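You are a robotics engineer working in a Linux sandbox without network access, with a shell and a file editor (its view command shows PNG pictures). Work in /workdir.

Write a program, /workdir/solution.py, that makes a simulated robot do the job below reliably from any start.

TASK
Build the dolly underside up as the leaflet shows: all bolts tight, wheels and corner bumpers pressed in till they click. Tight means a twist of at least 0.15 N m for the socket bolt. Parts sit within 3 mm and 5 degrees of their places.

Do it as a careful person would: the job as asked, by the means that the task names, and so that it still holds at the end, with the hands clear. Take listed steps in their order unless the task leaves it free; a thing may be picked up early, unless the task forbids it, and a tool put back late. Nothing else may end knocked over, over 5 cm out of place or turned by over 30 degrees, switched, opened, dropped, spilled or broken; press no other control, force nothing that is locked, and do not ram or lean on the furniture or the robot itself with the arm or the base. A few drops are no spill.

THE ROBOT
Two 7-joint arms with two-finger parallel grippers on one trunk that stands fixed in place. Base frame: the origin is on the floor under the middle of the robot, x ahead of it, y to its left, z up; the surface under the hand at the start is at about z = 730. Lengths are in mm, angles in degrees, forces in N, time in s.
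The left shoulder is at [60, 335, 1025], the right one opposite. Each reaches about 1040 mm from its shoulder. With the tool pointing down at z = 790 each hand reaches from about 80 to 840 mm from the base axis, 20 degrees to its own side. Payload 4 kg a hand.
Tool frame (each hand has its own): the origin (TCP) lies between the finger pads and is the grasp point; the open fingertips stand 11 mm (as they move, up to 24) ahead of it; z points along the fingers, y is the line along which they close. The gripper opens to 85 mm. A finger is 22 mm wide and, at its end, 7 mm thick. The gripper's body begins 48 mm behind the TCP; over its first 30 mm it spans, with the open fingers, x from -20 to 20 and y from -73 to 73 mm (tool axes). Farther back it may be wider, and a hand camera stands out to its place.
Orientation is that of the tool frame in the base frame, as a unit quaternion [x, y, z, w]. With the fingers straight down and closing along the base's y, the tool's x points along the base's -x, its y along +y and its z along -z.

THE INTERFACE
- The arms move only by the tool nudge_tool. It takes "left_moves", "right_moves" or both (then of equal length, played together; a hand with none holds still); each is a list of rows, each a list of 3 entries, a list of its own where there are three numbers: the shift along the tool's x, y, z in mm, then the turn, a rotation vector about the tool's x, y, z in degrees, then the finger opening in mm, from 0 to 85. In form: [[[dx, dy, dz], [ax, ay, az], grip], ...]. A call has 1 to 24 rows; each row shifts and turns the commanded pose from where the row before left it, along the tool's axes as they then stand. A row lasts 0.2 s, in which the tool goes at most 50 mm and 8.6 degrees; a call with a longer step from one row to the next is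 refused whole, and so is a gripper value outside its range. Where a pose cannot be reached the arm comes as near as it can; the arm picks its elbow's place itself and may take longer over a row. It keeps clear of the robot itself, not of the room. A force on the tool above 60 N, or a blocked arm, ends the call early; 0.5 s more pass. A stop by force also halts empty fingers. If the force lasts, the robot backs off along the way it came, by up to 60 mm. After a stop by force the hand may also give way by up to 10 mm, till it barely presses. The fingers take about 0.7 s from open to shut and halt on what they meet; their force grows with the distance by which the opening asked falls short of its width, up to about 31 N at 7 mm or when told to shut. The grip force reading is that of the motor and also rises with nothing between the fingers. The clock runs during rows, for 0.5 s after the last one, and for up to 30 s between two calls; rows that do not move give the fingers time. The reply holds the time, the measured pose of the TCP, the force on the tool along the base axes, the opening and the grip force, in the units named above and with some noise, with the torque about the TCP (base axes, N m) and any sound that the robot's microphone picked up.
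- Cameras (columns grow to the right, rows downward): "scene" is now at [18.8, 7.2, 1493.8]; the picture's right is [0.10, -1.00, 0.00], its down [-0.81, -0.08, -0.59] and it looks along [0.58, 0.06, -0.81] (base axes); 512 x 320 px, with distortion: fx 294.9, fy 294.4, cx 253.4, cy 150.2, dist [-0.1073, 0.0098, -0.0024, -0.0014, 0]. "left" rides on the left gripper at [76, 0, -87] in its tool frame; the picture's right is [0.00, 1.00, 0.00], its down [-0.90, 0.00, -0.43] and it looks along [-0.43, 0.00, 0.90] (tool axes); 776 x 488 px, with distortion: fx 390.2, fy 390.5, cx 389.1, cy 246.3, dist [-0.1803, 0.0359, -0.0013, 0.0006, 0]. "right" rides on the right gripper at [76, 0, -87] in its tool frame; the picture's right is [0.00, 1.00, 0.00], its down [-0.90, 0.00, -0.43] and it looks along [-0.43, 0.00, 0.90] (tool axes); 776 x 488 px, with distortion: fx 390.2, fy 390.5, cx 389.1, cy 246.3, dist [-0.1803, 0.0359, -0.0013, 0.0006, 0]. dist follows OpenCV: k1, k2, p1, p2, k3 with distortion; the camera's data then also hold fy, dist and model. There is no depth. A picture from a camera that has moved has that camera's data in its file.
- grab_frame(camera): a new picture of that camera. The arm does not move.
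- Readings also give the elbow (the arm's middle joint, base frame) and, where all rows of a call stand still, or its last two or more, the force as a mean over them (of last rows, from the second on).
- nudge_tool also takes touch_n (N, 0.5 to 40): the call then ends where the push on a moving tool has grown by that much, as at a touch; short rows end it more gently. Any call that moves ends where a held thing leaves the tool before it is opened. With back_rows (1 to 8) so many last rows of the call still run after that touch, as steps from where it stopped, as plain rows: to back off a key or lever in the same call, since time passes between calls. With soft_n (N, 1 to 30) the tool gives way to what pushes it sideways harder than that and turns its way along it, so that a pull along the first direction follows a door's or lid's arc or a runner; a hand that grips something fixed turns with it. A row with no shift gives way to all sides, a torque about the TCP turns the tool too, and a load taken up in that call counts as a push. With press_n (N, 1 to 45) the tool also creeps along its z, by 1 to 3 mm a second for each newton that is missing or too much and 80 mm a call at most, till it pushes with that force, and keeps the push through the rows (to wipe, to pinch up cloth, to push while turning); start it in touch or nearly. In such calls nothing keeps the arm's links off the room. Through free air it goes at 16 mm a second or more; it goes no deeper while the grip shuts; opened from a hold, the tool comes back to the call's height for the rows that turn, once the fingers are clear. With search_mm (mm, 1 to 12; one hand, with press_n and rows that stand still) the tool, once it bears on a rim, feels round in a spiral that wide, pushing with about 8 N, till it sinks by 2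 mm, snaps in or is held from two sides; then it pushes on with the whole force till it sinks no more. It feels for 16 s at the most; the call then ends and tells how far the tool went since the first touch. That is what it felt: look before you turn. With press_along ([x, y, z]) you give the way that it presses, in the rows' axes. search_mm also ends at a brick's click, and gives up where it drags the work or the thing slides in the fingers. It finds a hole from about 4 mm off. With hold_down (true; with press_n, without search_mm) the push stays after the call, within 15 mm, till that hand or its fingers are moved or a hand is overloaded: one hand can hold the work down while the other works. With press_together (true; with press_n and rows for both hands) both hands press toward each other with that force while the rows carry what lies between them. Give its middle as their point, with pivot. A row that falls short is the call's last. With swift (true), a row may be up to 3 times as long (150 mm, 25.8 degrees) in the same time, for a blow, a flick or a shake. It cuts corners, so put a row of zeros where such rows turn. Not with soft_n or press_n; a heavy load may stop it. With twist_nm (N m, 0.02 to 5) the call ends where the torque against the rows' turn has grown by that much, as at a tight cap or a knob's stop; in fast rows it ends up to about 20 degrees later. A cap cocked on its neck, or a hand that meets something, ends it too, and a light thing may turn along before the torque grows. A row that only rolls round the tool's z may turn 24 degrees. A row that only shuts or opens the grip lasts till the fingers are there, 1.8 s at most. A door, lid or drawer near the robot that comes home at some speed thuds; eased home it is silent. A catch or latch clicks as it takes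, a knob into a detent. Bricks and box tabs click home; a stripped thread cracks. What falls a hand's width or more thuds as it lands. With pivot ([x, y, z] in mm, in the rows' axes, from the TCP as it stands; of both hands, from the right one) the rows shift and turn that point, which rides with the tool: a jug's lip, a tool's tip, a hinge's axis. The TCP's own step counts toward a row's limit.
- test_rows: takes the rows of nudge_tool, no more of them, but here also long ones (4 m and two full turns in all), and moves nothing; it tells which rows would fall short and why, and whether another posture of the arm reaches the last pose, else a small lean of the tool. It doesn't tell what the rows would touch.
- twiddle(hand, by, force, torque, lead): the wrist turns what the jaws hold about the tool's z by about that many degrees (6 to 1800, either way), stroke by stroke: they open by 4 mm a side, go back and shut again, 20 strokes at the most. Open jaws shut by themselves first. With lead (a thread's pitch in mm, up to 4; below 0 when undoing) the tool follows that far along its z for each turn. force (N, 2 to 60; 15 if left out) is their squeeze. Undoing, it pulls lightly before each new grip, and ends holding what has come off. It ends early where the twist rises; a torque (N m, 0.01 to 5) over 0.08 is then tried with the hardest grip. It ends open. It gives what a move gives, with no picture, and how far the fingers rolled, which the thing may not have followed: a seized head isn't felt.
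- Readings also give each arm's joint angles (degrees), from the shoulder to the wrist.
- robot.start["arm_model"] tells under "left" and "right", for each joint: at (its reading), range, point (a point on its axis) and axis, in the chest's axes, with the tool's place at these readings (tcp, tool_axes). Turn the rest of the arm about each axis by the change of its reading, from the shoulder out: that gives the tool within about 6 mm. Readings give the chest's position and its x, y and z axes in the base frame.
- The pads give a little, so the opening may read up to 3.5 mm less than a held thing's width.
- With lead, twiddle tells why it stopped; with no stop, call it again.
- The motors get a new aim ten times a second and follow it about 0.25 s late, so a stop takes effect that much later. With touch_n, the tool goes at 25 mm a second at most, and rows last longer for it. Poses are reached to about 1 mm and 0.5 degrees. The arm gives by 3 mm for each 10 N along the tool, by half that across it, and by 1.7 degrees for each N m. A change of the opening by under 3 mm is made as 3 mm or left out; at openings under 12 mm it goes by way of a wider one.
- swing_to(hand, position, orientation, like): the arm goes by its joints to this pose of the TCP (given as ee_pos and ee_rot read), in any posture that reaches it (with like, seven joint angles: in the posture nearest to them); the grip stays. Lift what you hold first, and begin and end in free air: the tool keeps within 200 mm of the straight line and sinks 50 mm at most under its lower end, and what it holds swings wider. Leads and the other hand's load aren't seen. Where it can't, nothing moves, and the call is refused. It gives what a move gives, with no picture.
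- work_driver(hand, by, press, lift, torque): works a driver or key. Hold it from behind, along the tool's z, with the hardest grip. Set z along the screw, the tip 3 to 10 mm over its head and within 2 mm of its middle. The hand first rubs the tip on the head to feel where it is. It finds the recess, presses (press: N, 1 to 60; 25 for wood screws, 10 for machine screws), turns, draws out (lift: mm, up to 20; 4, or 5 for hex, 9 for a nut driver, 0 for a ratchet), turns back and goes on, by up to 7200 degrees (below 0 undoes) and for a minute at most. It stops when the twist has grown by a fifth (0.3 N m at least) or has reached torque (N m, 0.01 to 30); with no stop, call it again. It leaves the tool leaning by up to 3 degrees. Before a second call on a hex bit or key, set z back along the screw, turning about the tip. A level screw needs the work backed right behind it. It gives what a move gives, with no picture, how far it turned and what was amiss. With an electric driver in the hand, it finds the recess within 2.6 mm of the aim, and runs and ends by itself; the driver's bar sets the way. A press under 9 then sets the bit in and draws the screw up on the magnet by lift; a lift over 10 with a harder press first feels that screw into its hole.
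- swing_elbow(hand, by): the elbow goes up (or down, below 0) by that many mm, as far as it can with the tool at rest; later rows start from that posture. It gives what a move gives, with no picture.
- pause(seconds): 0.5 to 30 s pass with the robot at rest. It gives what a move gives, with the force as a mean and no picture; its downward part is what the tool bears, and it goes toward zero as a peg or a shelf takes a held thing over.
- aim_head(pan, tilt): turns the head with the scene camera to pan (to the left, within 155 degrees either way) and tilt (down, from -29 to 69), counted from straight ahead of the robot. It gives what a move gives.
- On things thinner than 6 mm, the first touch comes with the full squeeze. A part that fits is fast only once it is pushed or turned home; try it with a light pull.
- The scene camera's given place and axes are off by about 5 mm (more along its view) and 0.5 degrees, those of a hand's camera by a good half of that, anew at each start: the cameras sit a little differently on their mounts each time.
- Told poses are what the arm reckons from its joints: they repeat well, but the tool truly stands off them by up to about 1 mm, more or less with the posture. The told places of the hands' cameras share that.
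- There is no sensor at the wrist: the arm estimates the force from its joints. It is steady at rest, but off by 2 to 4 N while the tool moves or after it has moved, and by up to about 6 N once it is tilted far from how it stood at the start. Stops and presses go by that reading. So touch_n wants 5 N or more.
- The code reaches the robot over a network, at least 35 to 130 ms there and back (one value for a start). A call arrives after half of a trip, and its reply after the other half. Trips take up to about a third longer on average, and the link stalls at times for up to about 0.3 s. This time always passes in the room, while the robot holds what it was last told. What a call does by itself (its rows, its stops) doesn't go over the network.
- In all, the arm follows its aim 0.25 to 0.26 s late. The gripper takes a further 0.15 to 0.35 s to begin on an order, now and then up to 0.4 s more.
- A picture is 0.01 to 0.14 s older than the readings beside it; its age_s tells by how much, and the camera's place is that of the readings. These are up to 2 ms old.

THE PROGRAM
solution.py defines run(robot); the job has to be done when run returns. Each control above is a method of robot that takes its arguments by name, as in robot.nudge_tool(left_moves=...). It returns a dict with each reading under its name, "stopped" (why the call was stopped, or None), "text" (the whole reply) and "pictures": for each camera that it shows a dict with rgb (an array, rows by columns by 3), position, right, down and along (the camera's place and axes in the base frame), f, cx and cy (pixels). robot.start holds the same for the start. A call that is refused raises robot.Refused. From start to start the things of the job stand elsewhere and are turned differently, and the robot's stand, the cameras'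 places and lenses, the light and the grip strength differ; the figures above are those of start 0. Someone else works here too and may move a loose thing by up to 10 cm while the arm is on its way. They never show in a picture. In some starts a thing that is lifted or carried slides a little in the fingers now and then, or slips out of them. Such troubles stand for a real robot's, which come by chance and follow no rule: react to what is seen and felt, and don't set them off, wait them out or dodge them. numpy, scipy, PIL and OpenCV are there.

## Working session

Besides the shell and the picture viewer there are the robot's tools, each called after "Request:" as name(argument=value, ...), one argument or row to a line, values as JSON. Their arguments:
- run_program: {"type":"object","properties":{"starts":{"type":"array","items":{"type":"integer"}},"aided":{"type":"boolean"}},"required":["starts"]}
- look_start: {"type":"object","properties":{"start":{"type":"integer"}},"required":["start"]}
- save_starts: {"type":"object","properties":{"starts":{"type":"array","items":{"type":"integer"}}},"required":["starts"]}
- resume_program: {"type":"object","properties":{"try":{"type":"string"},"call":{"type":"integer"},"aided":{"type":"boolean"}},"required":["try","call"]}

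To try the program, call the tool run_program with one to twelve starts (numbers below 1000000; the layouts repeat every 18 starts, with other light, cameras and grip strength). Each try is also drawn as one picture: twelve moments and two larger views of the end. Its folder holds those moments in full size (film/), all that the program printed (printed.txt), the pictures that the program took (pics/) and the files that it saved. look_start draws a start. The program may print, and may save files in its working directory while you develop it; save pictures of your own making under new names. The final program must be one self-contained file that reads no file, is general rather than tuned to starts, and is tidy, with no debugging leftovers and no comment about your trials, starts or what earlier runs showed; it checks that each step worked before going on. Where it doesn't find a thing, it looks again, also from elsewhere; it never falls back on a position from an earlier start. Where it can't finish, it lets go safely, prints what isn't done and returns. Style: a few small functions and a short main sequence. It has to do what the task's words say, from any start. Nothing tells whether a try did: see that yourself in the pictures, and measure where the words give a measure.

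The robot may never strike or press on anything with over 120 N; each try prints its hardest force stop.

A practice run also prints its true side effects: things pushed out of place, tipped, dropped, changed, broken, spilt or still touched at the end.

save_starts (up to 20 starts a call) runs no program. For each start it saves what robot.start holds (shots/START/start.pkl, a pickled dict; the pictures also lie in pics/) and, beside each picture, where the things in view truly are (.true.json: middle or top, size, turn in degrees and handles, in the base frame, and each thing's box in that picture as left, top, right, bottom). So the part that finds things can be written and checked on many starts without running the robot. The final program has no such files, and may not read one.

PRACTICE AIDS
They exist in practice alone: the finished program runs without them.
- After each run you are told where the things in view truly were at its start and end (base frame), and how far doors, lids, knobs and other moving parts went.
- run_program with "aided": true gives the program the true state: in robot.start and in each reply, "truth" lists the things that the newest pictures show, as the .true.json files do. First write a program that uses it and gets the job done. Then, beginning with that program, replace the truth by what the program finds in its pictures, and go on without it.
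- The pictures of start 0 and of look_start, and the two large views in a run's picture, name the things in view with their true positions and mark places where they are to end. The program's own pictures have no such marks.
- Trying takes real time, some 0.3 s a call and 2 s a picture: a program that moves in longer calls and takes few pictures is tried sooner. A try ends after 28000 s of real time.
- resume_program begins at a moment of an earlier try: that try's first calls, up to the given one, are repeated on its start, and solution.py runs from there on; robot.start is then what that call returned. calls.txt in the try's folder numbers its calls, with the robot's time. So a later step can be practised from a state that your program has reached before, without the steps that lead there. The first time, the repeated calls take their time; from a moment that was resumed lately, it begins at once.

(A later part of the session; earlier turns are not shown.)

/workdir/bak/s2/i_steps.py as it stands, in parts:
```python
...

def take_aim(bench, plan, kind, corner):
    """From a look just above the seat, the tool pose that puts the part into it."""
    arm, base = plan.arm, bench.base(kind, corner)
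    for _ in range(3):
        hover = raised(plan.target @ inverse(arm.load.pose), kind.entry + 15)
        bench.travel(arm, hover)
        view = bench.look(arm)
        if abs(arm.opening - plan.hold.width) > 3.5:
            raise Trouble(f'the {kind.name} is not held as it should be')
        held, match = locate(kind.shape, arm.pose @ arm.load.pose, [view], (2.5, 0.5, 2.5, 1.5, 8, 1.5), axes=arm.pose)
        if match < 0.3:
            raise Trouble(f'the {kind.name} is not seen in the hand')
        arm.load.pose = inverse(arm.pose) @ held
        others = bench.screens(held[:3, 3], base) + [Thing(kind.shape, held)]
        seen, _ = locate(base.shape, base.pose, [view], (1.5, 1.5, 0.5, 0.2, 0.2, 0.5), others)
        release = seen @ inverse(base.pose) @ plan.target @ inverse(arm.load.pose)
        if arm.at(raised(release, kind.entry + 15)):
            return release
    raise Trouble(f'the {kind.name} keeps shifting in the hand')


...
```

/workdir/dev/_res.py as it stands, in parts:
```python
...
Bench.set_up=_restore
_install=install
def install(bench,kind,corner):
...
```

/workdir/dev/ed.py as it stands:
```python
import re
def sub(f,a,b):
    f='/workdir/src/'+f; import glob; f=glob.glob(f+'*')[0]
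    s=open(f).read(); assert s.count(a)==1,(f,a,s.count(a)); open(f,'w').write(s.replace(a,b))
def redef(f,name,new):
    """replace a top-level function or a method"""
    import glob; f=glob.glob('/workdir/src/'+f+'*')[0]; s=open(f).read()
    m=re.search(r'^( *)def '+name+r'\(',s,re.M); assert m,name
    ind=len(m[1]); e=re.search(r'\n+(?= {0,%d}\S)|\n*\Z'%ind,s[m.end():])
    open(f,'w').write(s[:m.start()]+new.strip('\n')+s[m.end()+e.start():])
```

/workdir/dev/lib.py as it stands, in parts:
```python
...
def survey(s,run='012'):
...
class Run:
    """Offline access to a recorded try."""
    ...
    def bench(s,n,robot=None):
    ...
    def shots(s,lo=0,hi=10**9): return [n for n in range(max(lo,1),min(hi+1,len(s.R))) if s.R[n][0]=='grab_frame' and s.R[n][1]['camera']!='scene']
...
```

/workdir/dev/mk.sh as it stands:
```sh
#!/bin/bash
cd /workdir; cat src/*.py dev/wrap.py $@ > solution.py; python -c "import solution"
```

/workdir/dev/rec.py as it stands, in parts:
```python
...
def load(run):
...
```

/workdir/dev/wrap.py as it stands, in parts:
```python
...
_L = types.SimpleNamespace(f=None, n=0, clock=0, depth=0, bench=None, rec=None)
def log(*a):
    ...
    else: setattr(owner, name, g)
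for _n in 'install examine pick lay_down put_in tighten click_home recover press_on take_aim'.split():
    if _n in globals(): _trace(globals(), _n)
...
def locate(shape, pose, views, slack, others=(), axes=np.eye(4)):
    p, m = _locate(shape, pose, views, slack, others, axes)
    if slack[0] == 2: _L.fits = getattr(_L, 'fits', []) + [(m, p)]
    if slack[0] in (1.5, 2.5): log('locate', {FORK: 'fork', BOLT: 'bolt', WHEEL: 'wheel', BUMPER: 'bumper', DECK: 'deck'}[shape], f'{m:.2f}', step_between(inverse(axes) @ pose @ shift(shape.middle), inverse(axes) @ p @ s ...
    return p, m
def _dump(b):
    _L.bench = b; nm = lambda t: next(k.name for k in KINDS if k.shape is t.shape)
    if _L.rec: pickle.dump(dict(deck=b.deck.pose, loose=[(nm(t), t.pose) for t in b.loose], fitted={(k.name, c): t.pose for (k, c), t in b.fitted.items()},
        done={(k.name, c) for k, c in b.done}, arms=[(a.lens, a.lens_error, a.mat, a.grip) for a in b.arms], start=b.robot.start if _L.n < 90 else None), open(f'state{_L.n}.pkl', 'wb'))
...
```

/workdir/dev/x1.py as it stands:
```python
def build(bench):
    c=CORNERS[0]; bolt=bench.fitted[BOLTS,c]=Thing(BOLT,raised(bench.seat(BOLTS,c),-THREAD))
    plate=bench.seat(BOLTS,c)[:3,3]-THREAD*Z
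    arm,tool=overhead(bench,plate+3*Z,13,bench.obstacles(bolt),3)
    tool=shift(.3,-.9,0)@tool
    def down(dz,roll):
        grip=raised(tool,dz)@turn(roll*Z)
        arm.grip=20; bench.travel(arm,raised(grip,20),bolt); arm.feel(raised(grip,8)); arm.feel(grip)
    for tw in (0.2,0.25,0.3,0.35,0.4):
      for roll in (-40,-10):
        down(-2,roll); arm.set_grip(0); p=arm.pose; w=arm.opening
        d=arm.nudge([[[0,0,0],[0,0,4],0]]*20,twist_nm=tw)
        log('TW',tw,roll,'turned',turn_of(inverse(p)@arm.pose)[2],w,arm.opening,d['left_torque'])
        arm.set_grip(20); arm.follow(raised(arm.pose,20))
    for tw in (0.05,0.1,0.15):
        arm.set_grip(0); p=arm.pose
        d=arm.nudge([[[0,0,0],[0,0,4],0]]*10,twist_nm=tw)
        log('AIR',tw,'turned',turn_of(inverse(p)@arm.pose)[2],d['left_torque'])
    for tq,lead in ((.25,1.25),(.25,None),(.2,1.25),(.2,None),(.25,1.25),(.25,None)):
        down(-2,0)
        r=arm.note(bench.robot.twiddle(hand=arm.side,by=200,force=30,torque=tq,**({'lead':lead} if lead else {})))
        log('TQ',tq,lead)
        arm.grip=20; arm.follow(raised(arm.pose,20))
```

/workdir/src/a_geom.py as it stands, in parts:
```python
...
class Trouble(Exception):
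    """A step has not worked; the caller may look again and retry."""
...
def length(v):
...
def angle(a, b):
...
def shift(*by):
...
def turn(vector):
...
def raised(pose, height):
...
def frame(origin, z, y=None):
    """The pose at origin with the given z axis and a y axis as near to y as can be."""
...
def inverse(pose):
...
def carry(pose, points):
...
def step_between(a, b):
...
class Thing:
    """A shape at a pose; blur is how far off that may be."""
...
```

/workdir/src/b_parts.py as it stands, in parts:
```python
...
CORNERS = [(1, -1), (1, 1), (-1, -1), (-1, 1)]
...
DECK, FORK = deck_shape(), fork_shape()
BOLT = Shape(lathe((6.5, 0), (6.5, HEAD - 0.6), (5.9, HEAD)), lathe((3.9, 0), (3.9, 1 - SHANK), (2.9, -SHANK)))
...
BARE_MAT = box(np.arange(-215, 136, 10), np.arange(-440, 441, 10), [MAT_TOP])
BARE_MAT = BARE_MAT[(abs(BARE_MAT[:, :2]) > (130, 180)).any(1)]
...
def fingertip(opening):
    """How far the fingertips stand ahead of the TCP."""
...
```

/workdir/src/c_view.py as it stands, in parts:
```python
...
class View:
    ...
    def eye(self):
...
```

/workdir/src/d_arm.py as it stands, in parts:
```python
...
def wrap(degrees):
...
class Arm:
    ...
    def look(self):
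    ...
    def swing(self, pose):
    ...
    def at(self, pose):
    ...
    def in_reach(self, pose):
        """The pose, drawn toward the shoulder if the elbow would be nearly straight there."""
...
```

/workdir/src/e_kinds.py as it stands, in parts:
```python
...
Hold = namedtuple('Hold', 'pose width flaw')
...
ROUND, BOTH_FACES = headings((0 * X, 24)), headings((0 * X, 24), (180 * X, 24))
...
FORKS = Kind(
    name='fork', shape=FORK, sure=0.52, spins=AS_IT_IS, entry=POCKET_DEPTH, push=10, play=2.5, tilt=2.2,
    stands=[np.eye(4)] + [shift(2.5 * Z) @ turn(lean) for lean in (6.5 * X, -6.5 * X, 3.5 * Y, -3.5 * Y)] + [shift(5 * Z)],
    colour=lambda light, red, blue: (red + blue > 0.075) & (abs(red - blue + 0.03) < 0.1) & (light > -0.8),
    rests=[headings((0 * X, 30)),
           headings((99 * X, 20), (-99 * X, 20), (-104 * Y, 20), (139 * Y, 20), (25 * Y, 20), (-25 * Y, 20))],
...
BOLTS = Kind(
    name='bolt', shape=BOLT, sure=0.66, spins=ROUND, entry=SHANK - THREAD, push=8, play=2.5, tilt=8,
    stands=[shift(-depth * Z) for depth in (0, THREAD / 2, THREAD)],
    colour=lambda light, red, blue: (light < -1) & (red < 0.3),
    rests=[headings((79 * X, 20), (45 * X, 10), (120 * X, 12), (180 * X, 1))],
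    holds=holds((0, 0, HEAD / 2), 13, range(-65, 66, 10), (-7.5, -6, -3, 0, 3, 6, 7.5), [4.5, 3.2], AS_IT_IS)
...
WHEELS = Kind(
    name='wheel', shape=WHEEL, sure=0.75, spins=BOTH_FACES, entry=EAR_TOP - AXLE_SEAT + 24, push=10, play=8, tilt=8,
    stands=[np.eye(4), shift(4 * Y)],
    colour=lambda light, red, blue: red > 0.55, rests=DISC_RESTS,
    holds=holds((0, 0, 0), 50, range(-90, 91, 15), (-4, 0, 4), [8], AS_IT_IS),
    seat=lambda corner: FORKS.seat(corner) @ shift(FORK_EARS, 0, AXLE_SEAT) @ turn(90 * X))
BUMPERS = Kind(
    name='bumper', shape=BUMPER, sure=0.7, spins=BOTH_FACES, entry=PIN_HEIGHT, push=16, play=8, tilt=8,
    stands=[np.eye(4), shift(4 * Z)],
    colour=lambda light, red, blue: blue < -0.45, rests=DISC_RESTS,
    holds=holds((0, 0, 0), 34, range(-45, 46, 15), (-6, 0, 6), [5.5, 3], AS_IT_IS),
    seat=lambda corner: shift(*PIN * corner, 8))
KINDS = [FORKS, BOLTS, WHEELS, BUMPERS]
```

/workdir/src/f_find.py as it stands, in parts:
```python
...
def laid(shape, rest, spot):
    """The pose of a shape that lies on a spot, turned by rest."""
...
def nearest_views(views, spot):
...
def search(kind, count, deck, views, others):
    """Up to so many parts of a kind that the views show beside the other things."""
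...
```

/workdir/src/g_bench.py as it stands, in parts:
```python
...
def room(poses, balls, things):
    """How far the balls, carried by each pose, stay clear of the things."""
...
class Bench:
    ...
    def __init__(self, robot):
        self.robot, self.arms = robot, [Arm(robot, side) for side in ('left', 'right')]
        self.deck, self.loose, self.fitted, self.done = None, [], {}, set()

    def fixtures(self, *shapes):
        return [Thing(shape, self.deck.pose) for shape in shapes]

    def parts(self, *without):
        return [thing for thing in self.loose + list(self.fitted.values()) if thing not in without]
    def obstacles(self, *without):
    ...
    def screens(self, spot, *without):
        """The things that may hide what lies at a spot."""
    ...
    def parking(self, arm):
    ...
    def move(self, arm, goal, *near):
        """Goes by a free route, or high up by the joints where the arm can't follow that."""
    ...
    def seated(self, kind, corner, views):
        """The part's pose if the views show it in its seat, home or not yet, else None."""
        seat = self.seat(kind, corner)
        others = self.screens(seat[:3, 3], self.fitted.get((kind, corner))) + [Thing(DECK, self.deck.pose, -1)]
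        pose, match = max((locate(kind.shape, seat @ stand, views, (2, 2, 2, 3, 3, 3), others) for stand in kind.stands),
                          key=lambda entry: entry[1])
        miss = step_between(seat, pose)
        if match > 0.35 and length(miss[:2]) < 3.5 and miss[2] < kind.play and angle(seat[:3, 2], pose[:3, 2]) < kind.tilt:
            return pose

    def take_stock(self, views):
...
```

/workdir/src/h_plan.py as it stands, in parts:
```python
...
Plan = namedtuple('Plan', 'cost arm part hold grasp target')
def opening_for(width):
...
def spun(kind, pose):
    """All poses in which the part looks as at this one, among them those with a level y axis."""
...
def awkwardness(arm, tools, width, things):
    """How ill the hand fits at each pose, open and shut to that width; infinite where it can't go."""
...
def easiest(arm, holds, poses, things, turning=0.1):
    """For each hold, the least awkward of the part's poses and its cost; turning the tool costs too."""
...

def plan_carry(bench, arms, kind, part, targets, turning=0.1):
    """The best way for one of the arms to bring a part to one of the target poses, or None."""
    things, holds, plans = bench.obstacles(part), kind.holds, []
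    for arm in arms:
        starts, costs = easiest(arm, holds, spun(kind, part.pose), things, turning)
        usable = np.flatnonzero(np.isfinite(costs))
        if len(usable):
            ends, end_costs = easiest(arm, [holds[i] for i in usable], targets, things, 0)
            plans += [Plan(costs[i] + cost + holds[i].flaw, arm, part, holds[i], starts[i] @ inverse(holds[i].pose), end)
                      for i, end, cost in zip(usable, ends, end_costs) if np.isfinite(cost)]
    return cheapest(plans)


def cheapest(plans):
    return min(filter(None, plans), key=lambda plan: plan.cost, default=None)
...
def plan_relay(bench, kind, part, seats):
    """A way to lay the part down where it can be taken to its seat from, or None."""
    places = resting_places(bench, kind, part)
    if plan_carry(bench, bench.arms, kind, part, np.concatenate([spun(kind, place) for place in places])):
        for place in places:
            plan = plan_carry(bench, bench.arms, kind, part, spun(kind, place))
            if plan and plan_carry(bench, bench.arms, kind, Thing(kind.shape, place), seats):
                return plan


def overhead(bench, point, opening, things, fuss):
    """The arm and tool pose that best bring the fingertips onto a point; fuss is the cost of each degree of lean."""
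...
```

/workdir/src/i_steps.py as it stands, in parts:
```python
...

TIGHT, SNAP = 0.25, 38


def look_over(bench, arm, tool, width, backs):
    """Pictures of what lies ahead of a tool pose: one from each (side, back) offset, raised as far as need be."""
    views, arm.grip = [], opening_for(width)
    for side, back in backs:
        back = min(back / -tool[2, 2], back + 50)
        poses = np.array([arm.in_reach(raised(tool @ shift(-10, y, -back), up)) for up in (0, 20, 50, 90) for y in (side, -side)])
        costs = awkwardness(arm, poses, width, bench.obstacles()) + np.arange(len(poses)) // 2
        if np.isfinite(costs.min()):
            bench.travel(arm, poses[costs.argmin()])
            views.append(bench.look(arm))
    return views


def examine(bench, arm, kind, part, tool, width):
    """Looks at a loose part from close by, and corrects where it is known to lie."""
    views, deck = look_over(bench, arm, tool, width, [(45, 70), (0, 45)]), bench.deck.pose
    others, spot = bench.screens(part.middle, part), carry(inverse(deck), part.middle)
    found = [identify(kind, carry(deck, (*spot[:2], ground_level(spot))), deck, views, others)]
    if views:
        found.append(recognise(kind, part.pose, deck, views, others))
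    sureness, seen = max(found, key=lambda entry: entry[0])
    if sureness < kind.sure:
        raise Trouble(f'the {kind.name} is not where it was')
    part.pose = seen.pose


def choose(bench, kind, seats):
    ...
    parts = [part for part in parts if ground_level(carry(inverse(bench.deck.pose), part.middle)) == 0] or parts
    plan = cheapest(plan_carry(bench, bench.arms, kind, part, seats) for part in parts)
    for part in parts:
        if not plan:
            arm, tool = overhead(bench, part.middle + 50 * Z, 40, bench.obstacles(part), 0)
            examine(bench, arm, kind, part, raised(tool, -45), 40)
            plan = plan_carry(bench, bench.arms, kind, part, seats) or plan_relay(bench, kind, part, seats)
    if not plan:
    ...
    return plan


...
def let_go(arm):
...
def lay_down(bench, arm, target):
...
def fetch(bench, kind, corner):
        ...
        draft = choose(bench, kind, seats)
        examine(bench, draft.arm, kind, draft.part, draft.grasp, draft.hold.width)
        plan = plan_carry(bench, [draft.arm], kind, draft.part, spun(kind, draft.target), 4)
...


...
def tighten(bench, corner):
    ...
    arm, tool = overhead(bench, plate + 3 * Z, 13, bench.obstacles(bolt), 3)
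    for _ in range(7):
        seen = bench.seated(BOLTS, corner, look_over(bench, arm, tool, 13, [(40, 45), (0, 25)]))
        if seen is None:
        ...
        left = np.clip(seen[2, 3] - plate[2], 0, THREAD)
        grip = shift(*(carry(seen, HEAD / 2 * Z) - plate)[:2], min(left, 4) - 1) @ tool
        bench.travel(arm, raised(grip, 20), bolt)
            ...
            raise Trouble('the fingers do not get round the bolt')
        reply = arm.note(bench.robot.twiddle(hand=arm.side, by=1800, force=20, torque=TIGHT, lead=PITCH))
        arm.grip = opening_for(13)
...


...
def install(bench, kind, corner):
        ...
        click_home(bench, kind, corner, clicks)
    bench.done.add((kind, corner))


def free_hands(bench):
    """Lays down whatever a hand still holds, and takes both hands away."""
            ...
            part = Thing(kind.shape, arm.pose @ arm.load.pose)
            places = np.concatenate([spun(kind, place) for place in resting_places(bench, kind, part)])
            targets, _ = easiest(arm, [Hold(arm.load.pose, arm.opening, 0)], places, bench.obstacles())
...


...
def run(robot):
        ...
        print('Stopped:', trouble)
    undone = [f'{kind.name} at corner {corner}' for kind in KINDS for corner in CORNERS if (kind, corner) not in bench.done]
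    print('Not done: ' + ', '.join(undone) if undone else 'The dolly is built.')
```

```bash
cd /workdir; cat > /tmp/e.py <<'E'
exec(open('/workdir/dev/ed.py').read())
redef('i','look_over','''
def look_over(bench, arm, tool, width, backs):
    """Pictures of what lies ahead of a tool pose, one from each (side, back) offset.

    Where the hand can't stand there, it goes higher up, or is set upright and turned.
    """
    views, arm.grip = [], opening_for(width)
    for side, back in backs:
        poses, detours = [], []
        for aim in [tool, *frame(tool[:3, 3], -Z, tool[:3, 1]) @ ROUND[::3]]:
            for y, up in itertools.product((side, -side), (0, 20, 50, 90)):
                poses.append(arm.in_reach(raised(aim @ shift(-10, y, -min(back / -aim[2, 2], back + 50)), up)))
                detours.append(up / 25 + length(step_between(tool, aim)) / 6)
        costs = awkwardness(arm, np.array(poses), width, bench.obstacles()) + detours
        if np.isfinite(costs.min()):
            bench.travel(arm, poses[costs.argmin()])
            views.append(bench.look(arm))
    return views
''')
sub('i','''TIGHT, SNAP = 0.25, 38
''','''TWISTS = (0.25, 0.25, 0.25, 0.2, 0.2, 0.2, 0.17, 0.17)
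SNAP, ATTEMPTS = 38, 8
SLIPS = [shift(x, 0, z) @ turn(swing * Y) for swing in (0, -12, 12, -26, 26)
         for x, z in ((0, 0), (3, 0), (-3, 0), (0, 3), (0, -3), (0, 7))]
''')
redef('i','take_aim','''
def see_load(arm, kind, view):
    """Corrects where the part is known to sit in the hand: it may have slid or swung between the pads."""
    squash = np.diag([1, arm.opening / 36 if kind is BUMPERS else 1, 1, 1])
    pads, expected = arm.pose @ shift((fingertip(arm.opening) - 4) * Z), arm.pose @ arm.load.pose @ squash
    fits = [locate(kind.shape, pads @ slip @ inverse(pads) @ expected, [view], (2.5, 0.5, 2.5, 1.5, 8, 1.5), axes=arm.pose)
            for slip in SLIPS]
    held, match = max(fits, key=lambda entry: entry[1] - length(step_between(expected, entry[0]) / (80, 80, 80, 250, 250, 250)))
    if match < 0.4:
        raise Trouble(f'the {kind.name} is not seen in the hand')
    arm.load.pose = inverse(arm.pose) @ held @ inverse(squash)


def take_aim(bench, plan, kind):
    """From a look just above the seat, the tool pose that puts the part into it."""
    arm, deck, target = plan.arm, bench.deck.pose, plan.target
    for _ in range(4):
        bench.travel(arm, raised(target @ inverse(arm.load.pose), kind.entry + 12))
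        view = bench.look(arm)
        if abs(arm.opening - plan.hold.width) > 3.5:
            raise Trouble(f'the {kind.name} is not held as it should be')
        see_load(arm, kind, view)
        others = [Thing(thing.shape, thing.pose, 0) for thing in bench.screens(target[:3, 3])]
        others.append(Thing(kind.shape, arm.pose @ arm.load.pose))
        seen, _ = locate(DECK, deck, [view], (1.5, 1.5, 0.5, 0.2, 0.2, 0.3), others)
        release = seen @ inverse(deck) @ target @ inverse(arm.load.pose)
        if arm.at(raised(release, kind.entry + 12)):
            return release
        target = handiest(bench, arm, spun(kind, target))
        if target is None:
            break
    raise Trouble(f'the {kind.name} has shifted too far in the hand')
''')
sub('h','''def plan_carry(''','''def handiest(bench, arm, poses):
    """Of the poses, the one that what the arm holds is brought to most easily, or None."""
    best, costs = easiest(arm, [Hold(arm.load.pose, arm.opening, 0)], poses, bench.obstacles(), 1)
    return best[0] if np.isfinite(costs[0]) else None


def plan_carry(''')
redef('h','plan_carry','''
def plan_carry(bench, arms, kind, part, targets, turning=0.1):
    """The best way for one of the arms to bring a part to one of the target poses, or None."""
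    things, plans = bench.obstacles(part), []
    for arm in arms:
        starts, costs = easiest(arm, kind.holds, spun(kind, part.pose), things, turning)
        usable = np.flatnonzero(np.isfinite(costs))
        holds = [kind.holds[i] for i in usable]
        for i, hold, end, cost in zip(usable, holds, *easiest(arm, holds, targets, things, 0)) if holds else []:
            grasp = starts[i] @ inverse(hold.pose)
            failures = sum(length(step_between(grasp, other)) < 30 for other in bench.bad_grasps)
            plans.append(Plan(costs[i] + cost + hold.flaw + 2 * failures, arm, part, hold, grasp, end))
    return cheapest(plan for plan in plans if np.isfinite(plan.cost))
''')
redef('h','resting_places','''
def resting_places(bench, part, rest):
    """Poses in which the part, turned by rest, could lie on the mat, from the roomiest and handiest spots on."""
    spots = carry(bench.deck.pose, BARE_MAT[(abs(BARE_MAT[:, :2] + (40, 0)) < (150, 400)).all(1)])
    ball = np.array([[0, 0, 0, part.shape.radius + 22]])
    merits = room([shift(spot) for spot in spots], ball, bench.obstacles(part)[1:])
    merits -= length(spots[:, :2] - (520, 0)) / 15 + 30 * (length(spots - part.middle) < 40)
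    places = []
    for _ in range(4):
        spot = spots[merits.argmax()]
        merits[length(spots - spot) < 120] = -np.inf
        places += [laid(part.shape, heading @ rest, spot) for heading in ROUND[::3]]
    return places
''')
sub('h','places = resting_places(bench, kind, part)','places = resting_places(bench, part, kind.rests[0][0])')
redef('i','free_hands','''
def set_aside(bench, arm):
    """Lays what the hand holds on the mat: the usual way up, or else as it hangs."""
    kind = next(kind for kind in KINDS if kind.shape is arm.load.shape)
    part = Thing(kind.shape, arm.pose @ arm.load.pose)
    for rest in (kind.rests[0][0], shift(-part.pose[:3, 3]) @ part.pose):
        place = handiest(bench, arm, np.concatenate([spun(kind, place) for place in resting_places(bench, part, rest)]))
        if place is not None:
            return lay_down(bench, arm, place)
    lay_down(bench, arm, resting_places(bench, part, rest)[0])


def free_hands(bench):
    """Lays down whatever a hand still holds, and takes both hands away."""
    for arm in bench.arms:
        if arm.load and arm.opening > 4:
            set_aside(bench, arm)
        elif not arm.at(bench.parking(arm)):
            let_go(arm)
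    for arm in bench.arms:
        bench.park(arm)
''')
redef('g','travel','''
    def park(self, arm):
        """Takes an arm aside, and turns its shoulder back if a reach across has flipped it."""
        if not arm.at(self.parking(arm)):
            self.move(arm, self.parking(arm))
            if arm.joints[1] < 5:
                arm.swing(self.parking(arm))

    def travel(self, arm, goal, *near):
        """Takes the tool to a goal, with the other arm out of the way."""
        for other in self.arms:
            if other is not arm:
                self.park(other)
        self.move(arm, goal, *near)
''')
sub('g','''        self.deck, self.loose, self.fitted, self.done = None, [], {}, set()
''','''        self.deck, self.loose, self.fitted, self.done = None, [], {}, set()
        self.last_grasp, self.bad_grasps = np.eye(4), []

    def to_do(self):
        return [step for step in itertools.product(KINDS, CORNERS) if step not in self.done]
''')
sub('i','''        examine(bench, draft.arm''','''        bench.last_grasp = draft.grasp
        examine(bench, draft.arm''')
sub('i','''    for _ in range(7):
        seen = bench.seated(BOLTS''','''    for twist in TWISTS:
        seen = bench.seated(BOLTS''')
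sub('i','torque=TIGHT','torque=twist')
sub('i','min(left, 4) - 1)','min(left, 4) - 1.4)')
sub('e','push=8, play=2.5','push=8, play=4.5')
redef('i','recover','''
def recover(bench, step, jitter):
    """After a failed step: empties the hands, and finds out anew what lies where."""
    bench.bad_grasps.append(bench.last_grasp)
    free_hands(bench)
    views = bench.survey(jitter)
    unbolted = [(FORKS, corner) for corner in CORNERS if (FORKS, corner) in bench.done and (BOLTS, corner) not in bench.fitted]
    for kind, corner in [step] + unbolted:
        seat = bench.seat(kind, corner)
        if bench.seated(kind, corner, nearest_views(views, seat[:3, 3])) is None:
            bench.fitted.pop((kind, corner), None)
            bench.done.discard((kind, corner))
        else:
            bench.fitted[kind, corner] = Thing(kind.shape, seat)
    bench.take_stock(views)
''')
redef('i','build','''
def build(bench):
    """Works through the leaflet's steps; after a failure it takes stock and tries again."""
    failures, shaken = [], False
    while bench.to_do() and failures.count(bench.to_do()[0]) < ATTEMPTS:
        step = bench.to_do()[0]
        try:
            if shaken:
                recover(bench, step, 25 * (len(failures) % 3 - 1))
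            install(bench, *bench.to_do()[0])
            shaken = False
        except Trouble as trouble:
            print(f'{name_of(step)}: {trouble}')
            failures.append(step)
            shaken = True


def name_of(step):
    return f'{step[0].name} at corner {step[1]}'
''')
sub('i','''    undone = [f'{kind.name} at corner {corner}' for kind in KINDS for corner in CORNERS if (kind, corner) not in bench.done]
    print('Not done: ' + ', '.join(undone) if undone else 'The dolly is built.')''','''    print('Not done: ' + ', '.join(map(name_of, bench.to_do())) if bench.to_do() else 'The dolly is built.')''')
sub('i','''    bench.done.add((kind, corner))
''','''    bench.done.add((kind, corner))
    bench.bad_grasps = []
''')
E
python /tmp/e.py
python - <<'E'
s=open('/workdir/dev/wrap.py').read()
s=s.replace("if slack[0] in (1.5, 2.5): log(","if slack[0] == 2.5: _L.held = getattr(_L, 'held', []) + [m]\n    if slack[0] == 1.5: log(")
s=s.replace("def _dump(b):","""_see = see_load
def see_load(arm, kind, view):
    before, _L.held = arm.load.pose @ shift(kind.shape.middle), []
    try: _see(arm, kind, view)
    finally: log('held', kind.name, f'{_L.held[0]:.2f} {max(_L.held):.2f}', step_between(before, arm.load.pose @ shift(kind.shape.middle)))
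def _dump(b):""")
s=s.replace("_install=install","_install=install")
open('/workdir/dev/wrap.py','w').write(s)
E
cat > /tmp/a.py <<'E'
exec(open('/workdir/dev/lib.py').read())
import re
# in-hand multi-start on all recorded hover views; also fork presence under a bolt
for run in sorted(glob.glob('/workdir/runs/015_*')):
    r=Run(run.split('/')[-1]); L=open(run+'/log.txt').read().split('\n'); plan=None
    for l in L:
        m=re.search(r'> install (\w+) \((-?1),(-?1)\)',l)
        if m: corner=(int(m[2]),int(m[3]))
        m=re.match(r'\[(\d+) \d+\] +locate bolt',l)
        if m:
            n=int(m[1]); B=r.bench(n); v=r.view(n,B)
            seat=B.seat(FORKS,corner)
            p,mm=locate(FORK,seat,[v],(2,2,2,3,3,3)); p2,m2=locate(FORK,seat@shift(0,58,5),[v],(2,2,2,3,3,3))
            print(run[-8:],n,f'{mm:.2f} {m2:.2f}',step_between(seat,p))
E
python /tmp/a.py
```

```text
5_start0 249 0.56 0.05 [ 1.06  1.07  0.63 -0.29 -0.44  0.46]
5_start0 252 0.57 0.05 [ 0.72  0.64  0.19 -0.34 -0.29  0.37]
5_start0 255 0.57 0.06 [ 1.    0.72  0.34 -0.19 -0.37  0.58]
5_start0 329 0.78 0.05 [ 0.43 -0.74  0.23 -0.21  0.1   0.05]
5_start1 315 0.76 0.03 [ 0.94 -1.76  0.32 -0.25 -0.23  0.06]
5_start1 379 0.64 0.09 [ 2.37 -1.44 -0.62  0.36 -0.2   0.1 ]
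5_start1 443 0.80 0.04 [ 0.48 -0.7  -0.14 -0.15  0.14 -0.08]
5_start1 507 0.62 0.15 [-0.65 -0.82 -1.49 -0.03 -0.17  0.14]
_start11 190 0.67 0.05 [-0.54 -0.37 -0.75 -0.14 -0.27  0.02]
_start11 339 0.45 0.07 [-0.12 -4.7   3.06 -3.08  1.12 -0.47]
_start11 400 0.66 0.07 [ 0.14 -1.57  0.59 -0.58  0.28  0.12]
_start11 531 0.70 0.09 [ 0.57 -0.38  0.79  0.34 -0.27 -0.06]
_start16 250 0.71 0.08 [-0.65  0.17 -1.22 -0.25 -0.2   0.65]
_start16 312 0.70 0.14 [ 0.2   0.1  -1.07  0.37 -0.29  0.15]
_start16 378 0.59 0.15 [-0.01  0.21  0.21 -0.36 -0.32  0.31]
_start16 446 0.60 0.17 [ 0.34 -0.67  0.77  1.19  0.45  0.4 ]
5_start2 205 0.77 0.04 [ 1.57 -2.04  0.32 -0.28 -0.11 -0.32]
5_start2 393 0.75 0.08 [ 0.78 -1.81 -1.15  0.38  0.   -0.74]
5_start2 484 0.76 0.05 [-0.14 -0.67  0.38 -0.27  0.07 -0.23]
5_start2 582 0.65 0.11 [-1.1   0.56 -1.01  0.13 -0.43 -0.1 ]
5_start6 179 0.62 0.17 [ 1.52 -0.54  0.33 -0.37 -0.77 -0.39]
5_start6 249 0.70 0.10 [ 1.1   1.12 -0.43  0.14 -0.22 -0.32]
5_start6 312 0.76 0.07 [ 0.29 -0.08 -0.02 -0.26  0.15  0.03]
5_start6 375 0.63 0.08 [ 0.44 -0.86 -0.3   1.41 -0.15  0.16]
5_start6 383 0.74 0.09 [ 1.2  -1.06 -0.68  0.17 -0.15  0.  ]
5_start6 456 0.74 0.07 [ 0.52 -1.16 -0.61  0.23 -0.1  -0.17]
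```

```bash
cd /workdir; cat > /tmp/e.py <<'E'
exec(open('/workdir/dev/ed.py').read())
sub('i','''        see_load(arm, kind, view)
''','''        if kind is BOLTS and locate(FORK, bench.seat(FORKS, corner), [view], (2, 2, 2, 3, 3, 3))[1] < 0.25:
            raise Trouble('the fork has left its pocket')
        see_load(arm, kind, view)
''')
sub('i','def take_aim(bench, plan, kind):','def take_aim(bench, plan, kind, corner):')
sub('i','take_aim(bench, plan, kind)\n','take_aim(bench, plan, kind, corner)\n')
sub('i','''        if bench.seated(kind, corner, nearest_views(views, seat[:3, 3])) is None:
''','''        seen = bench.seated(kind, corner, nearest_views(views, seat[:3, 3]))
        if seen is None and ((kind, corner) in bench.fitted or kind is BOLTS):
            arm, tool = view_point(bench, seat[:3, 3])
            seen = bench.seated(kind, corner, look_over(bench, arm, tool, 40))
        if seen is None:
''')
sub('i','def look_over(bench, arm, tool, width, backs):','''def view_point(bench, spot):
    """An arm, and a tool pose that points at a spot from above."""
    arm, tool = overhead(bench, spot + 100 * Z, 40, bench.obstacles(), 0)
    return arm, raised(tool, -95)


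def look_over(bench, arm, tool, width, backs=((45, 70), (0, 45))):''')
sub('i','look_over(bench, arm, tool, width, [(45, 70), (0, 45)])','look_over(bench, arm, tool, width)')
sub('i','''            arm, tool = overhead(bench, part.middle + 50 * Z, 40, bench.obstacles(part), 0)
            examine(bench, arm, kind, part, raised(tool, -45), 40)
''','''            arm, tool = view_point(bench, part.middle)
            examine(bench, arm, kind, part, tool, 40)
''')
E
python /tmp/e.py
cat > /tmp/a.py <<'E'
exec(open('/workdir/dev/lib.py').read())
import re
out={}
for run in sorted(glob.glob('/workdir/runs/015_*')):
    r=Run(run.split('/')[-1]); L=open(run+'/log.txt').read().split('\n')
    for l in L:
        m=re.search(r'> install (\w+) \((-?1),(-?1)\)',l)
        if m: corner=(int(m[2]),int(m[3]))
        m=re.match(r'\[(\d+) \d+\] +< seated fork True 2',l)
        if m:
            n=int(m[1]); B=r.bench(n-1); V=[r.view(k,B) for k in r.shots(n-8,n)[-2:]]; B.fitted[FORKS,corner]=Thing(FORK,B.seat(FORKS,corner))
            for k in (BOLTS,WHEELS,BUMPERS):
                seat=B.seat(k,corner); others=B.screens(seat[:3,3])+[Thing(DECK,B.deck.pose,-1)]
                out.setdefault(k.name,[]).append(max(locate(k.shape,seat@s,V,(2,2,2,3,3,3),others)[1] for s in k.stands))
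for k,v in out.items(): print(k,np.sort(v))
E
python /tmp/a.py; grep -h "seated bolt True" runs/015_*/log.txt | awk '{print $8}' | sort | tr '\n' ' ';  grep -hE "seated (wheel|bumper)" runs/015_*/log.txt
```

```text
bolt [0.16 0.17 0.18 0.18 0.19 0.19 0.2  0.21 0.21 0.22 0.23 0.23 0.23 0.24 0.24 0.24 0.25 0.26 0.26 0.28 0.28 0.29 0.31 0.32]
wheel [0.18 0.2  0.2  0.21 0.22 0.23 0.24 0.24 0.25 0.25 0.25 0.25 0.25 0.26 0.26 0.26 0.26 0.27 0.27 0.27 0.28 0.28 0.29 0.31]
bumper [0.08 0.09 0.09 0.1  0.1  0.12 0.12 0.12 0.14 0.15 0.16 0.16 0.16 0.17 0.17 0.18 0.19 0.19 0.2  0.21 0.21 0.21 0.23 0.25]
0.69 0.71 0.72 0.72 0.73 0.73 0.74 0.74 0.76 0.76 0.77 0.77 0.77 0.78 0.79 0.80 0.80 0.81 0.81 0.81 0.81 0.81 0.81 0.81 0.81 0.82 0.82 0.82 0.82 0.82 0.82 0.83 0.83 0.84 0.84 0.84 0.84 0.84 0.85 0.85 0.86 0.86 0.86 0.87 0.87 0.88 0.88 0.88 0.89 0.90 0.90 0.90 0.90 0.90 0.91 0.91 0.91 0.91 0.91 0.91 0.92 0.92 0.93 0.93 0.93 0.93 0.94 0.95 0.95 0.95 0.96 0.96 0.97 [585 1533]  < seated wheel True 2 0.76 [-1.3  0.3  0.   1.4  0.7 -0. ] 0.75 0.76
[618 1586]  < seated wheel True 2 0.72 [-0.2 -0.2 -0.6 -0.4 -0.1 -1.2] 0.72 0.72
[653 1643]  < seated wheel True 2 0.86 [ 2.  -1.7  0.9  0.4  0.6  0. ] 0.86 0.86
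[685 1688]  < seated wheel True 2 0.87 [ 2.3 -1.5  0.4  0.3 -0.1  0.3] 0.87 0.87
[716 1733]  < seated bumper True 2 0.88 [ 1.4 -0.8  1.3 -0.2 -0.7  0.6] 0.88 0.88
[750 1784]  < seated bumper True 2 0.88 [ 1.  -1.3  2.5 -1.6  1.7  0.6] 0.87 0.88
[785 1837]  < seated bumper True 2 0.78 [ 1.2  0.2  1.8 -0.9  0.3 -0. ] 0.78 0.78
[816 1878]  < seated bumper True 2 0.70 [ 0.6  0.1  0.8 -0.4 -2.9  0.6] 0.69 0.70
[615 1628]  < seated wheel True 2 0.74 [ 1.5 -1.1  0.7  0.3  0.6 -0.3] 0.74 0.73
[644 1680]  < seated wheel False 0 0.00 [ 0.  0.  0. -0.  0.  0.] 0.00 0.00
[695 1732]  < seated wheel True 4 0.62 [ 0.8 -1.3 -0.1 -1.  -0.2 -0.7] 0.62 0.62
[768 1825]  < seated wheel False 4 0.18 [ 2.7  1.   3.7 -0.2 -1.   1.1] 0.17 0.18
[799 1869]  < seated wheel True 2 0.80 [ 2.2 -0.8  0.6 -0.4 -0.5 -0.1] 0.80 0.80
[833 1920]  < seated wheel True 2 0.78 [ 0.7 -0.3  0.2 -0.  -0.4 -0.4] 0.77 0.78
[886 2002]  < seated bumper True 2 0.74 [ 1.9 -1.5  1.7 -1.  -0.4  0.1] 0.74 0.74
[525 1405]  < seated wheel True 2 0.67 [ 1.  -0.6  1.3  0.5  0.6 -0.1] 0.67 0.67
[561 1464]  < seated wheel True 2 0.80 [-0.3  0.1 -0.2  0.6  0.5 -0.2] 0.80 0.80
[596 1523]  < seated wheel True 2 0.69 [-0.6  1.   0.2  0.1 -0.2 -0. ] 0.69 0.68
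[627 1565]  < seated wheel True 2 0.64 [ 0.2 -0.1  0.6  0.2 -0.4  0.6] 0.64 0.64
[704 1660]  < seated bumper False 4 0.16 [ 0.   0.3 -0.3  0.4 -0.4  0. ] 0.16 0.13
[775 1776]  < seated bumper True 2 0.75 [ 1.3 -0.3  2.3 -0.5  0.3  0.3] 0.75 0.75
[657 1962]  < seated wheel True 2 0.87 [ 0.6 -1.4  0.7 -0.1 -0.1 -0.9] 0.87 0.87
[694 2018]  < seated wheel True 2 0.82 [-0.9  1.3  0.1  1.1 -0.2 -0.3] 0.82 0.45
[729 2075]  < seated wheel True 2 0.60 [ 1.2 -0.5 -0.4 -2.3  0.7 -0.1] 0.60 0.60
[760 2118]  < seated wheel True 2 0.85 [ 2.  -0.4  0.3 -1.2 -0.1  0.5] 0.85 0.85
[791 2162]  < seated bumper True 2 0.87 [ 1.2 -0.7  1.8 -0.1 -2.4  0.2] 0.87 0.86
[826 2219]  < seated bumper True 2 0.84 [ 1.6 -1.3  2.7  0.   0.7  1.1] 0.83 0.84
[860 2270]  < seated bumper True 2 0.75 [ 1.8  0.1  1.6 -0.3  2.6  0.2] 0.75 0.74
[894 2321]  < seated bumper True 2 0.80 [ 1.7 -0.1  1.7  0.5  2.7  0.7] 0.80 0.80
[534 1395]  < seated wheel True 2 0.82 [ 2.  -0.1 -0.3  0.7  0.8  0.1] 0.82 0.81
[570 1454]  < seated wheel True 2 0.76 [ 2.4 -0.   0.6 -1.4  0.8  0.2] 0.76 0.76
[599 1500]  < seated wheel True 1 0.86 [ 1.6 -0.7  0.2  0.7 -0.2 -0.1] 0.85 0.86
[637 1567]  < seated wheel True 2 0.80 [ 1.6 -0.6  0.2  1.   0.8 -0. ] 0.80 0.80
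[671 1619]  < seated bumper True 2 0.78 [ 1.2 -0.2  1.3 -0.4 -0.3 -0.2] 0.78 0.78
[704 1668]  < seated bumper True 2 0.76 [ 1.7 -0.1  1.3 -1.  -0.1 -0.9] 0.76 0.76
[737 1714]  < seated bumper True 2 0.79 [ 1.2 -0.4  1.6 -0.5  0.5  0.2] 0.79 0.79
[768 1757]  < seated bumper True 2 0.79 [ 1.  -0.2  2.1 -0.9 -0.7 -0.1] 0.79 0.78
```

```bash
cd /workdir; sed -i 's/if match > 0.35 and length(miss\[:2\]) < 3.5/if match > 0.45 and length(miss[:2]) < 4.5/' src/g_bench.py; cat > /tmp/a.py <<'E'
exec(open('/workdir/dev/lib.py').read())
r=Run('015_start0'); B=r.bench(376)
seats=spun(BOLTS,B.seat(BOLTS,(1,1)))
t=time.time(); p=cheapest(plan_carry(B,B.arms,BOLTS,q,seats) for q in B.loose if q.shape is BOLT); print(time.time()-t,p.arm.side,p.cost,p.part.middle)
def tr(arm,goal,*n):
    cam=goal@arm.lens; loc=carry(inverse(cam),spot)
    print('  travel',goal[:3,3],'tilt',round(angle(goal[:3,2],-Z)),'px',loc[:2]/loc[2]*390+(389,246),'d',round(length(loc)))
B.travel=tr; B.look=lambda a:None
spot=p.part.middle; t=time.time(); look_over(B,p.arm,p.grasp,13); print(time.time()-t)
for run in ('015_start1','015_start11'):
  B=Run(run).bench(100); B.travel=tr; B.look=lambda a:None
  for spot in [q.middle for q in B.loose[::2]]+[B.seat(BUMPERS,c)[:3,3] for c in CORNERS]:
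    a,tool=view_point(B,spot); print(spot,a.side); look_over(B,a,tool,40)
E
python /tmp/a.py
```

```text
3.099989175796509 left 7.422792788108071 [ 399.17 -311.41  747.99]
  travel [ 410.09 -256.6   835.98] tilt 0 px [488.01 165.77] d 186
  travel [ 376.84 -286.92  810.98] tilt 0 px [388.79 181.04] d 157
0.026953458786010742
[840.76 524.23 748.77] left
  travel [793.78 466.35 844.14] tilt 30 px [305.75 206.93] d 217
  travel [796.31 513.24 818.58] tilt 30 px [388.77 227.37] d 185
[469.16 290.81 759.92] left
  travel [514.16 280.81 857.22] tilt 0 px [299.27 207.14] d 202
  travel [469.16 280.81 832.22] tilt 0 px [389.01 226.09] d 173
[486.22  -1.35 750.77] left
  travel [527.1  -22.66 848.07] tilt 0 px [299.27 207.14] d 202
  travel [483.64 -11.01 823.07] tilt 0 px [389.01 226.09] d 173
[ 681.92 -327.27  750.72] right
  travel [ 657.17 -366.16  848.01] tilt 0 px [478.78 207.31] d 200
  travel [ 688.99 -334.34  823.01] tilt 0 px [388.29 226.95] d 172
[499.64 390.32 763.78] left
  travel [544.64 380.32 861.08] tilt 0 px [299.27 207.14] d 202
  travel [499.64 380.32 836.08] tilt 0 px [389.01 226.09] d 173
[857.14 372.99 751.88] left
  travel [797.26 325.64 845.64] tilt 30 px [306.44 206.92] d 217
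  travel [811.39 371.3  821.69] tilt 30 px [389.57 227.36] d 185
[510.67 143.28 747.76] left
  travel [551.55 121.98 845.06] tilt 0 px [299.27 207.14] d 202
  travel [508.09 133.62 820.06] tilt 0 px [389.01 226.09] d 173
[ 475.57 -224.85  750.2 ] right
  travel [ 514.46 -200.1   847.5 ] tilt 0 px [297.89 207.79] d 200
  travel [ 482.64 -231.92  822.5 ] tilt 0 px [388.29 226.95] d 172
[782.98 -42.81 768.07] left
  travel [707.53 -53.65 861.94] tilt 30 px [306.39 206.93] d 217
  travel [742.6  -21.24 837.89] tilt 30 px [389.51 227.37] d 185
[782.73 243.19 767.92] left
  travel [747.32 291.43 863.09] tilt 16 px [475.65 207.12] d 207
  travel [754.21 245.55 839.66] tilt 16 px [388.42 226.73] d 178
[586.98 -42.98 768.08] left
  travel [541.98 -52.98 865.38] tilt 0 px [478.83 206.74] d 202
  travel [586.98 -52.98 840.38] tilt 0 px [389.01 226.09] d 173
[586.73 243.02 767.93] left
  travel [541.73 233.02 865.23] tilt 0 px [478.83 206.74] d 202
  travel [586.73 233.02 840.23] tilt 0 px [389.01 226.09] d 173
[334.51 189.06 759.41] right
  travel [309.76 150.17 856.71] tilt 0 px [478.22 208.5 ] d 200
  travel [341.58 181.99 831.71] tilt 0 px [387.54 228.08] d 171
[278.27 256.93 759.49] right
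  travel [253.52 218.03 856.78] tilt 0 px [478.22 208.5 ] d 200
  travel [285.34 249.85 831.78] tilt 0 px [387.54 228.08] d 171
[296.03 -69.91 750.39] left
  travel [ 282.19 -113.88  847.69] tilt 0 px [478.36 205.92] d 202
  travel [304.69 -74.91 822.69] tilt 0 px [388.72 225.  ] d 173
[ 489.62 -265.25  751.61] right
  travel [ 464.87 -304.14  848.91] tilt 0 px [478.22 208.5 ] d 200
  travel [ 496.69 -272.32  823.91] tilt 0 px [387.54 228.08] d 171
[581.73 399.79 764.38] left
  travel [625.7  413.63 861.68] tilt 0 px [299.09 206.08] d 202
  travel [586.73 391.13 836.68] tilt 0 px [388.72 225.  ] d 173
[339.82 365.6  763.99] left
  travel [383.8  379.44 861.29] tilt 0 px [299.09 206.08] d 202
  travel [344.82 356.94 836.29] tilt 0 px [388.72 225.  ] d 173
[346.5   21.28 748.59] left
  travel [332.66 -22.69 845.89] tilt 0 px [478.36 205.92] d 202
  travel [355.16  16.28 820.89] tilt 0 px [388.72 225.  ] d 173
[ 282.96 -284.16  748.2 ] left
  travel [ 321.85 -259.41  845.5 ] tilt 0 px [299.09 206.08] d 202
  travel [ 290.03 -291.23  820.5 ] tilt 0 px [388.72 225.  ] d 173
[582.98 -42.37 768.04] left
  travel [537.98 -52.37 865.33] tilt 0 px [478.36 205.92] d 202
  travel [582.98 -52.37 840.33] tilt 0 px [388.72 225.  ] d 173
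[582.42 243.63 767.88] left
  travel [541.54 222.33 865.18] tilt 0 px [478.36 205.92] d 202
  travel [585.   233.97 840.18] tilt 0 px [388.72 225.  ] d 173
[386.98 -42.75 768.09] left
  travel [408.28  -1.87 865.39] tilt 0 px [299.09 206.08] d 202
  travel [396.64 -45.34 840.39] tilt 0 px [388.72 225.  ] d 173
[386.42 243.25 767.93] left
  travel [384.43 197.19 865.23] tilt 0 px [478.36 205.92] d 202
  travel [396.08 240.66 840.23] tilt 0 px [388.72 225.  ] d 173
```

```bash
cd /workdir; dev/mk.sh; cp -r src bak/s4
```

```text
(no output)
```

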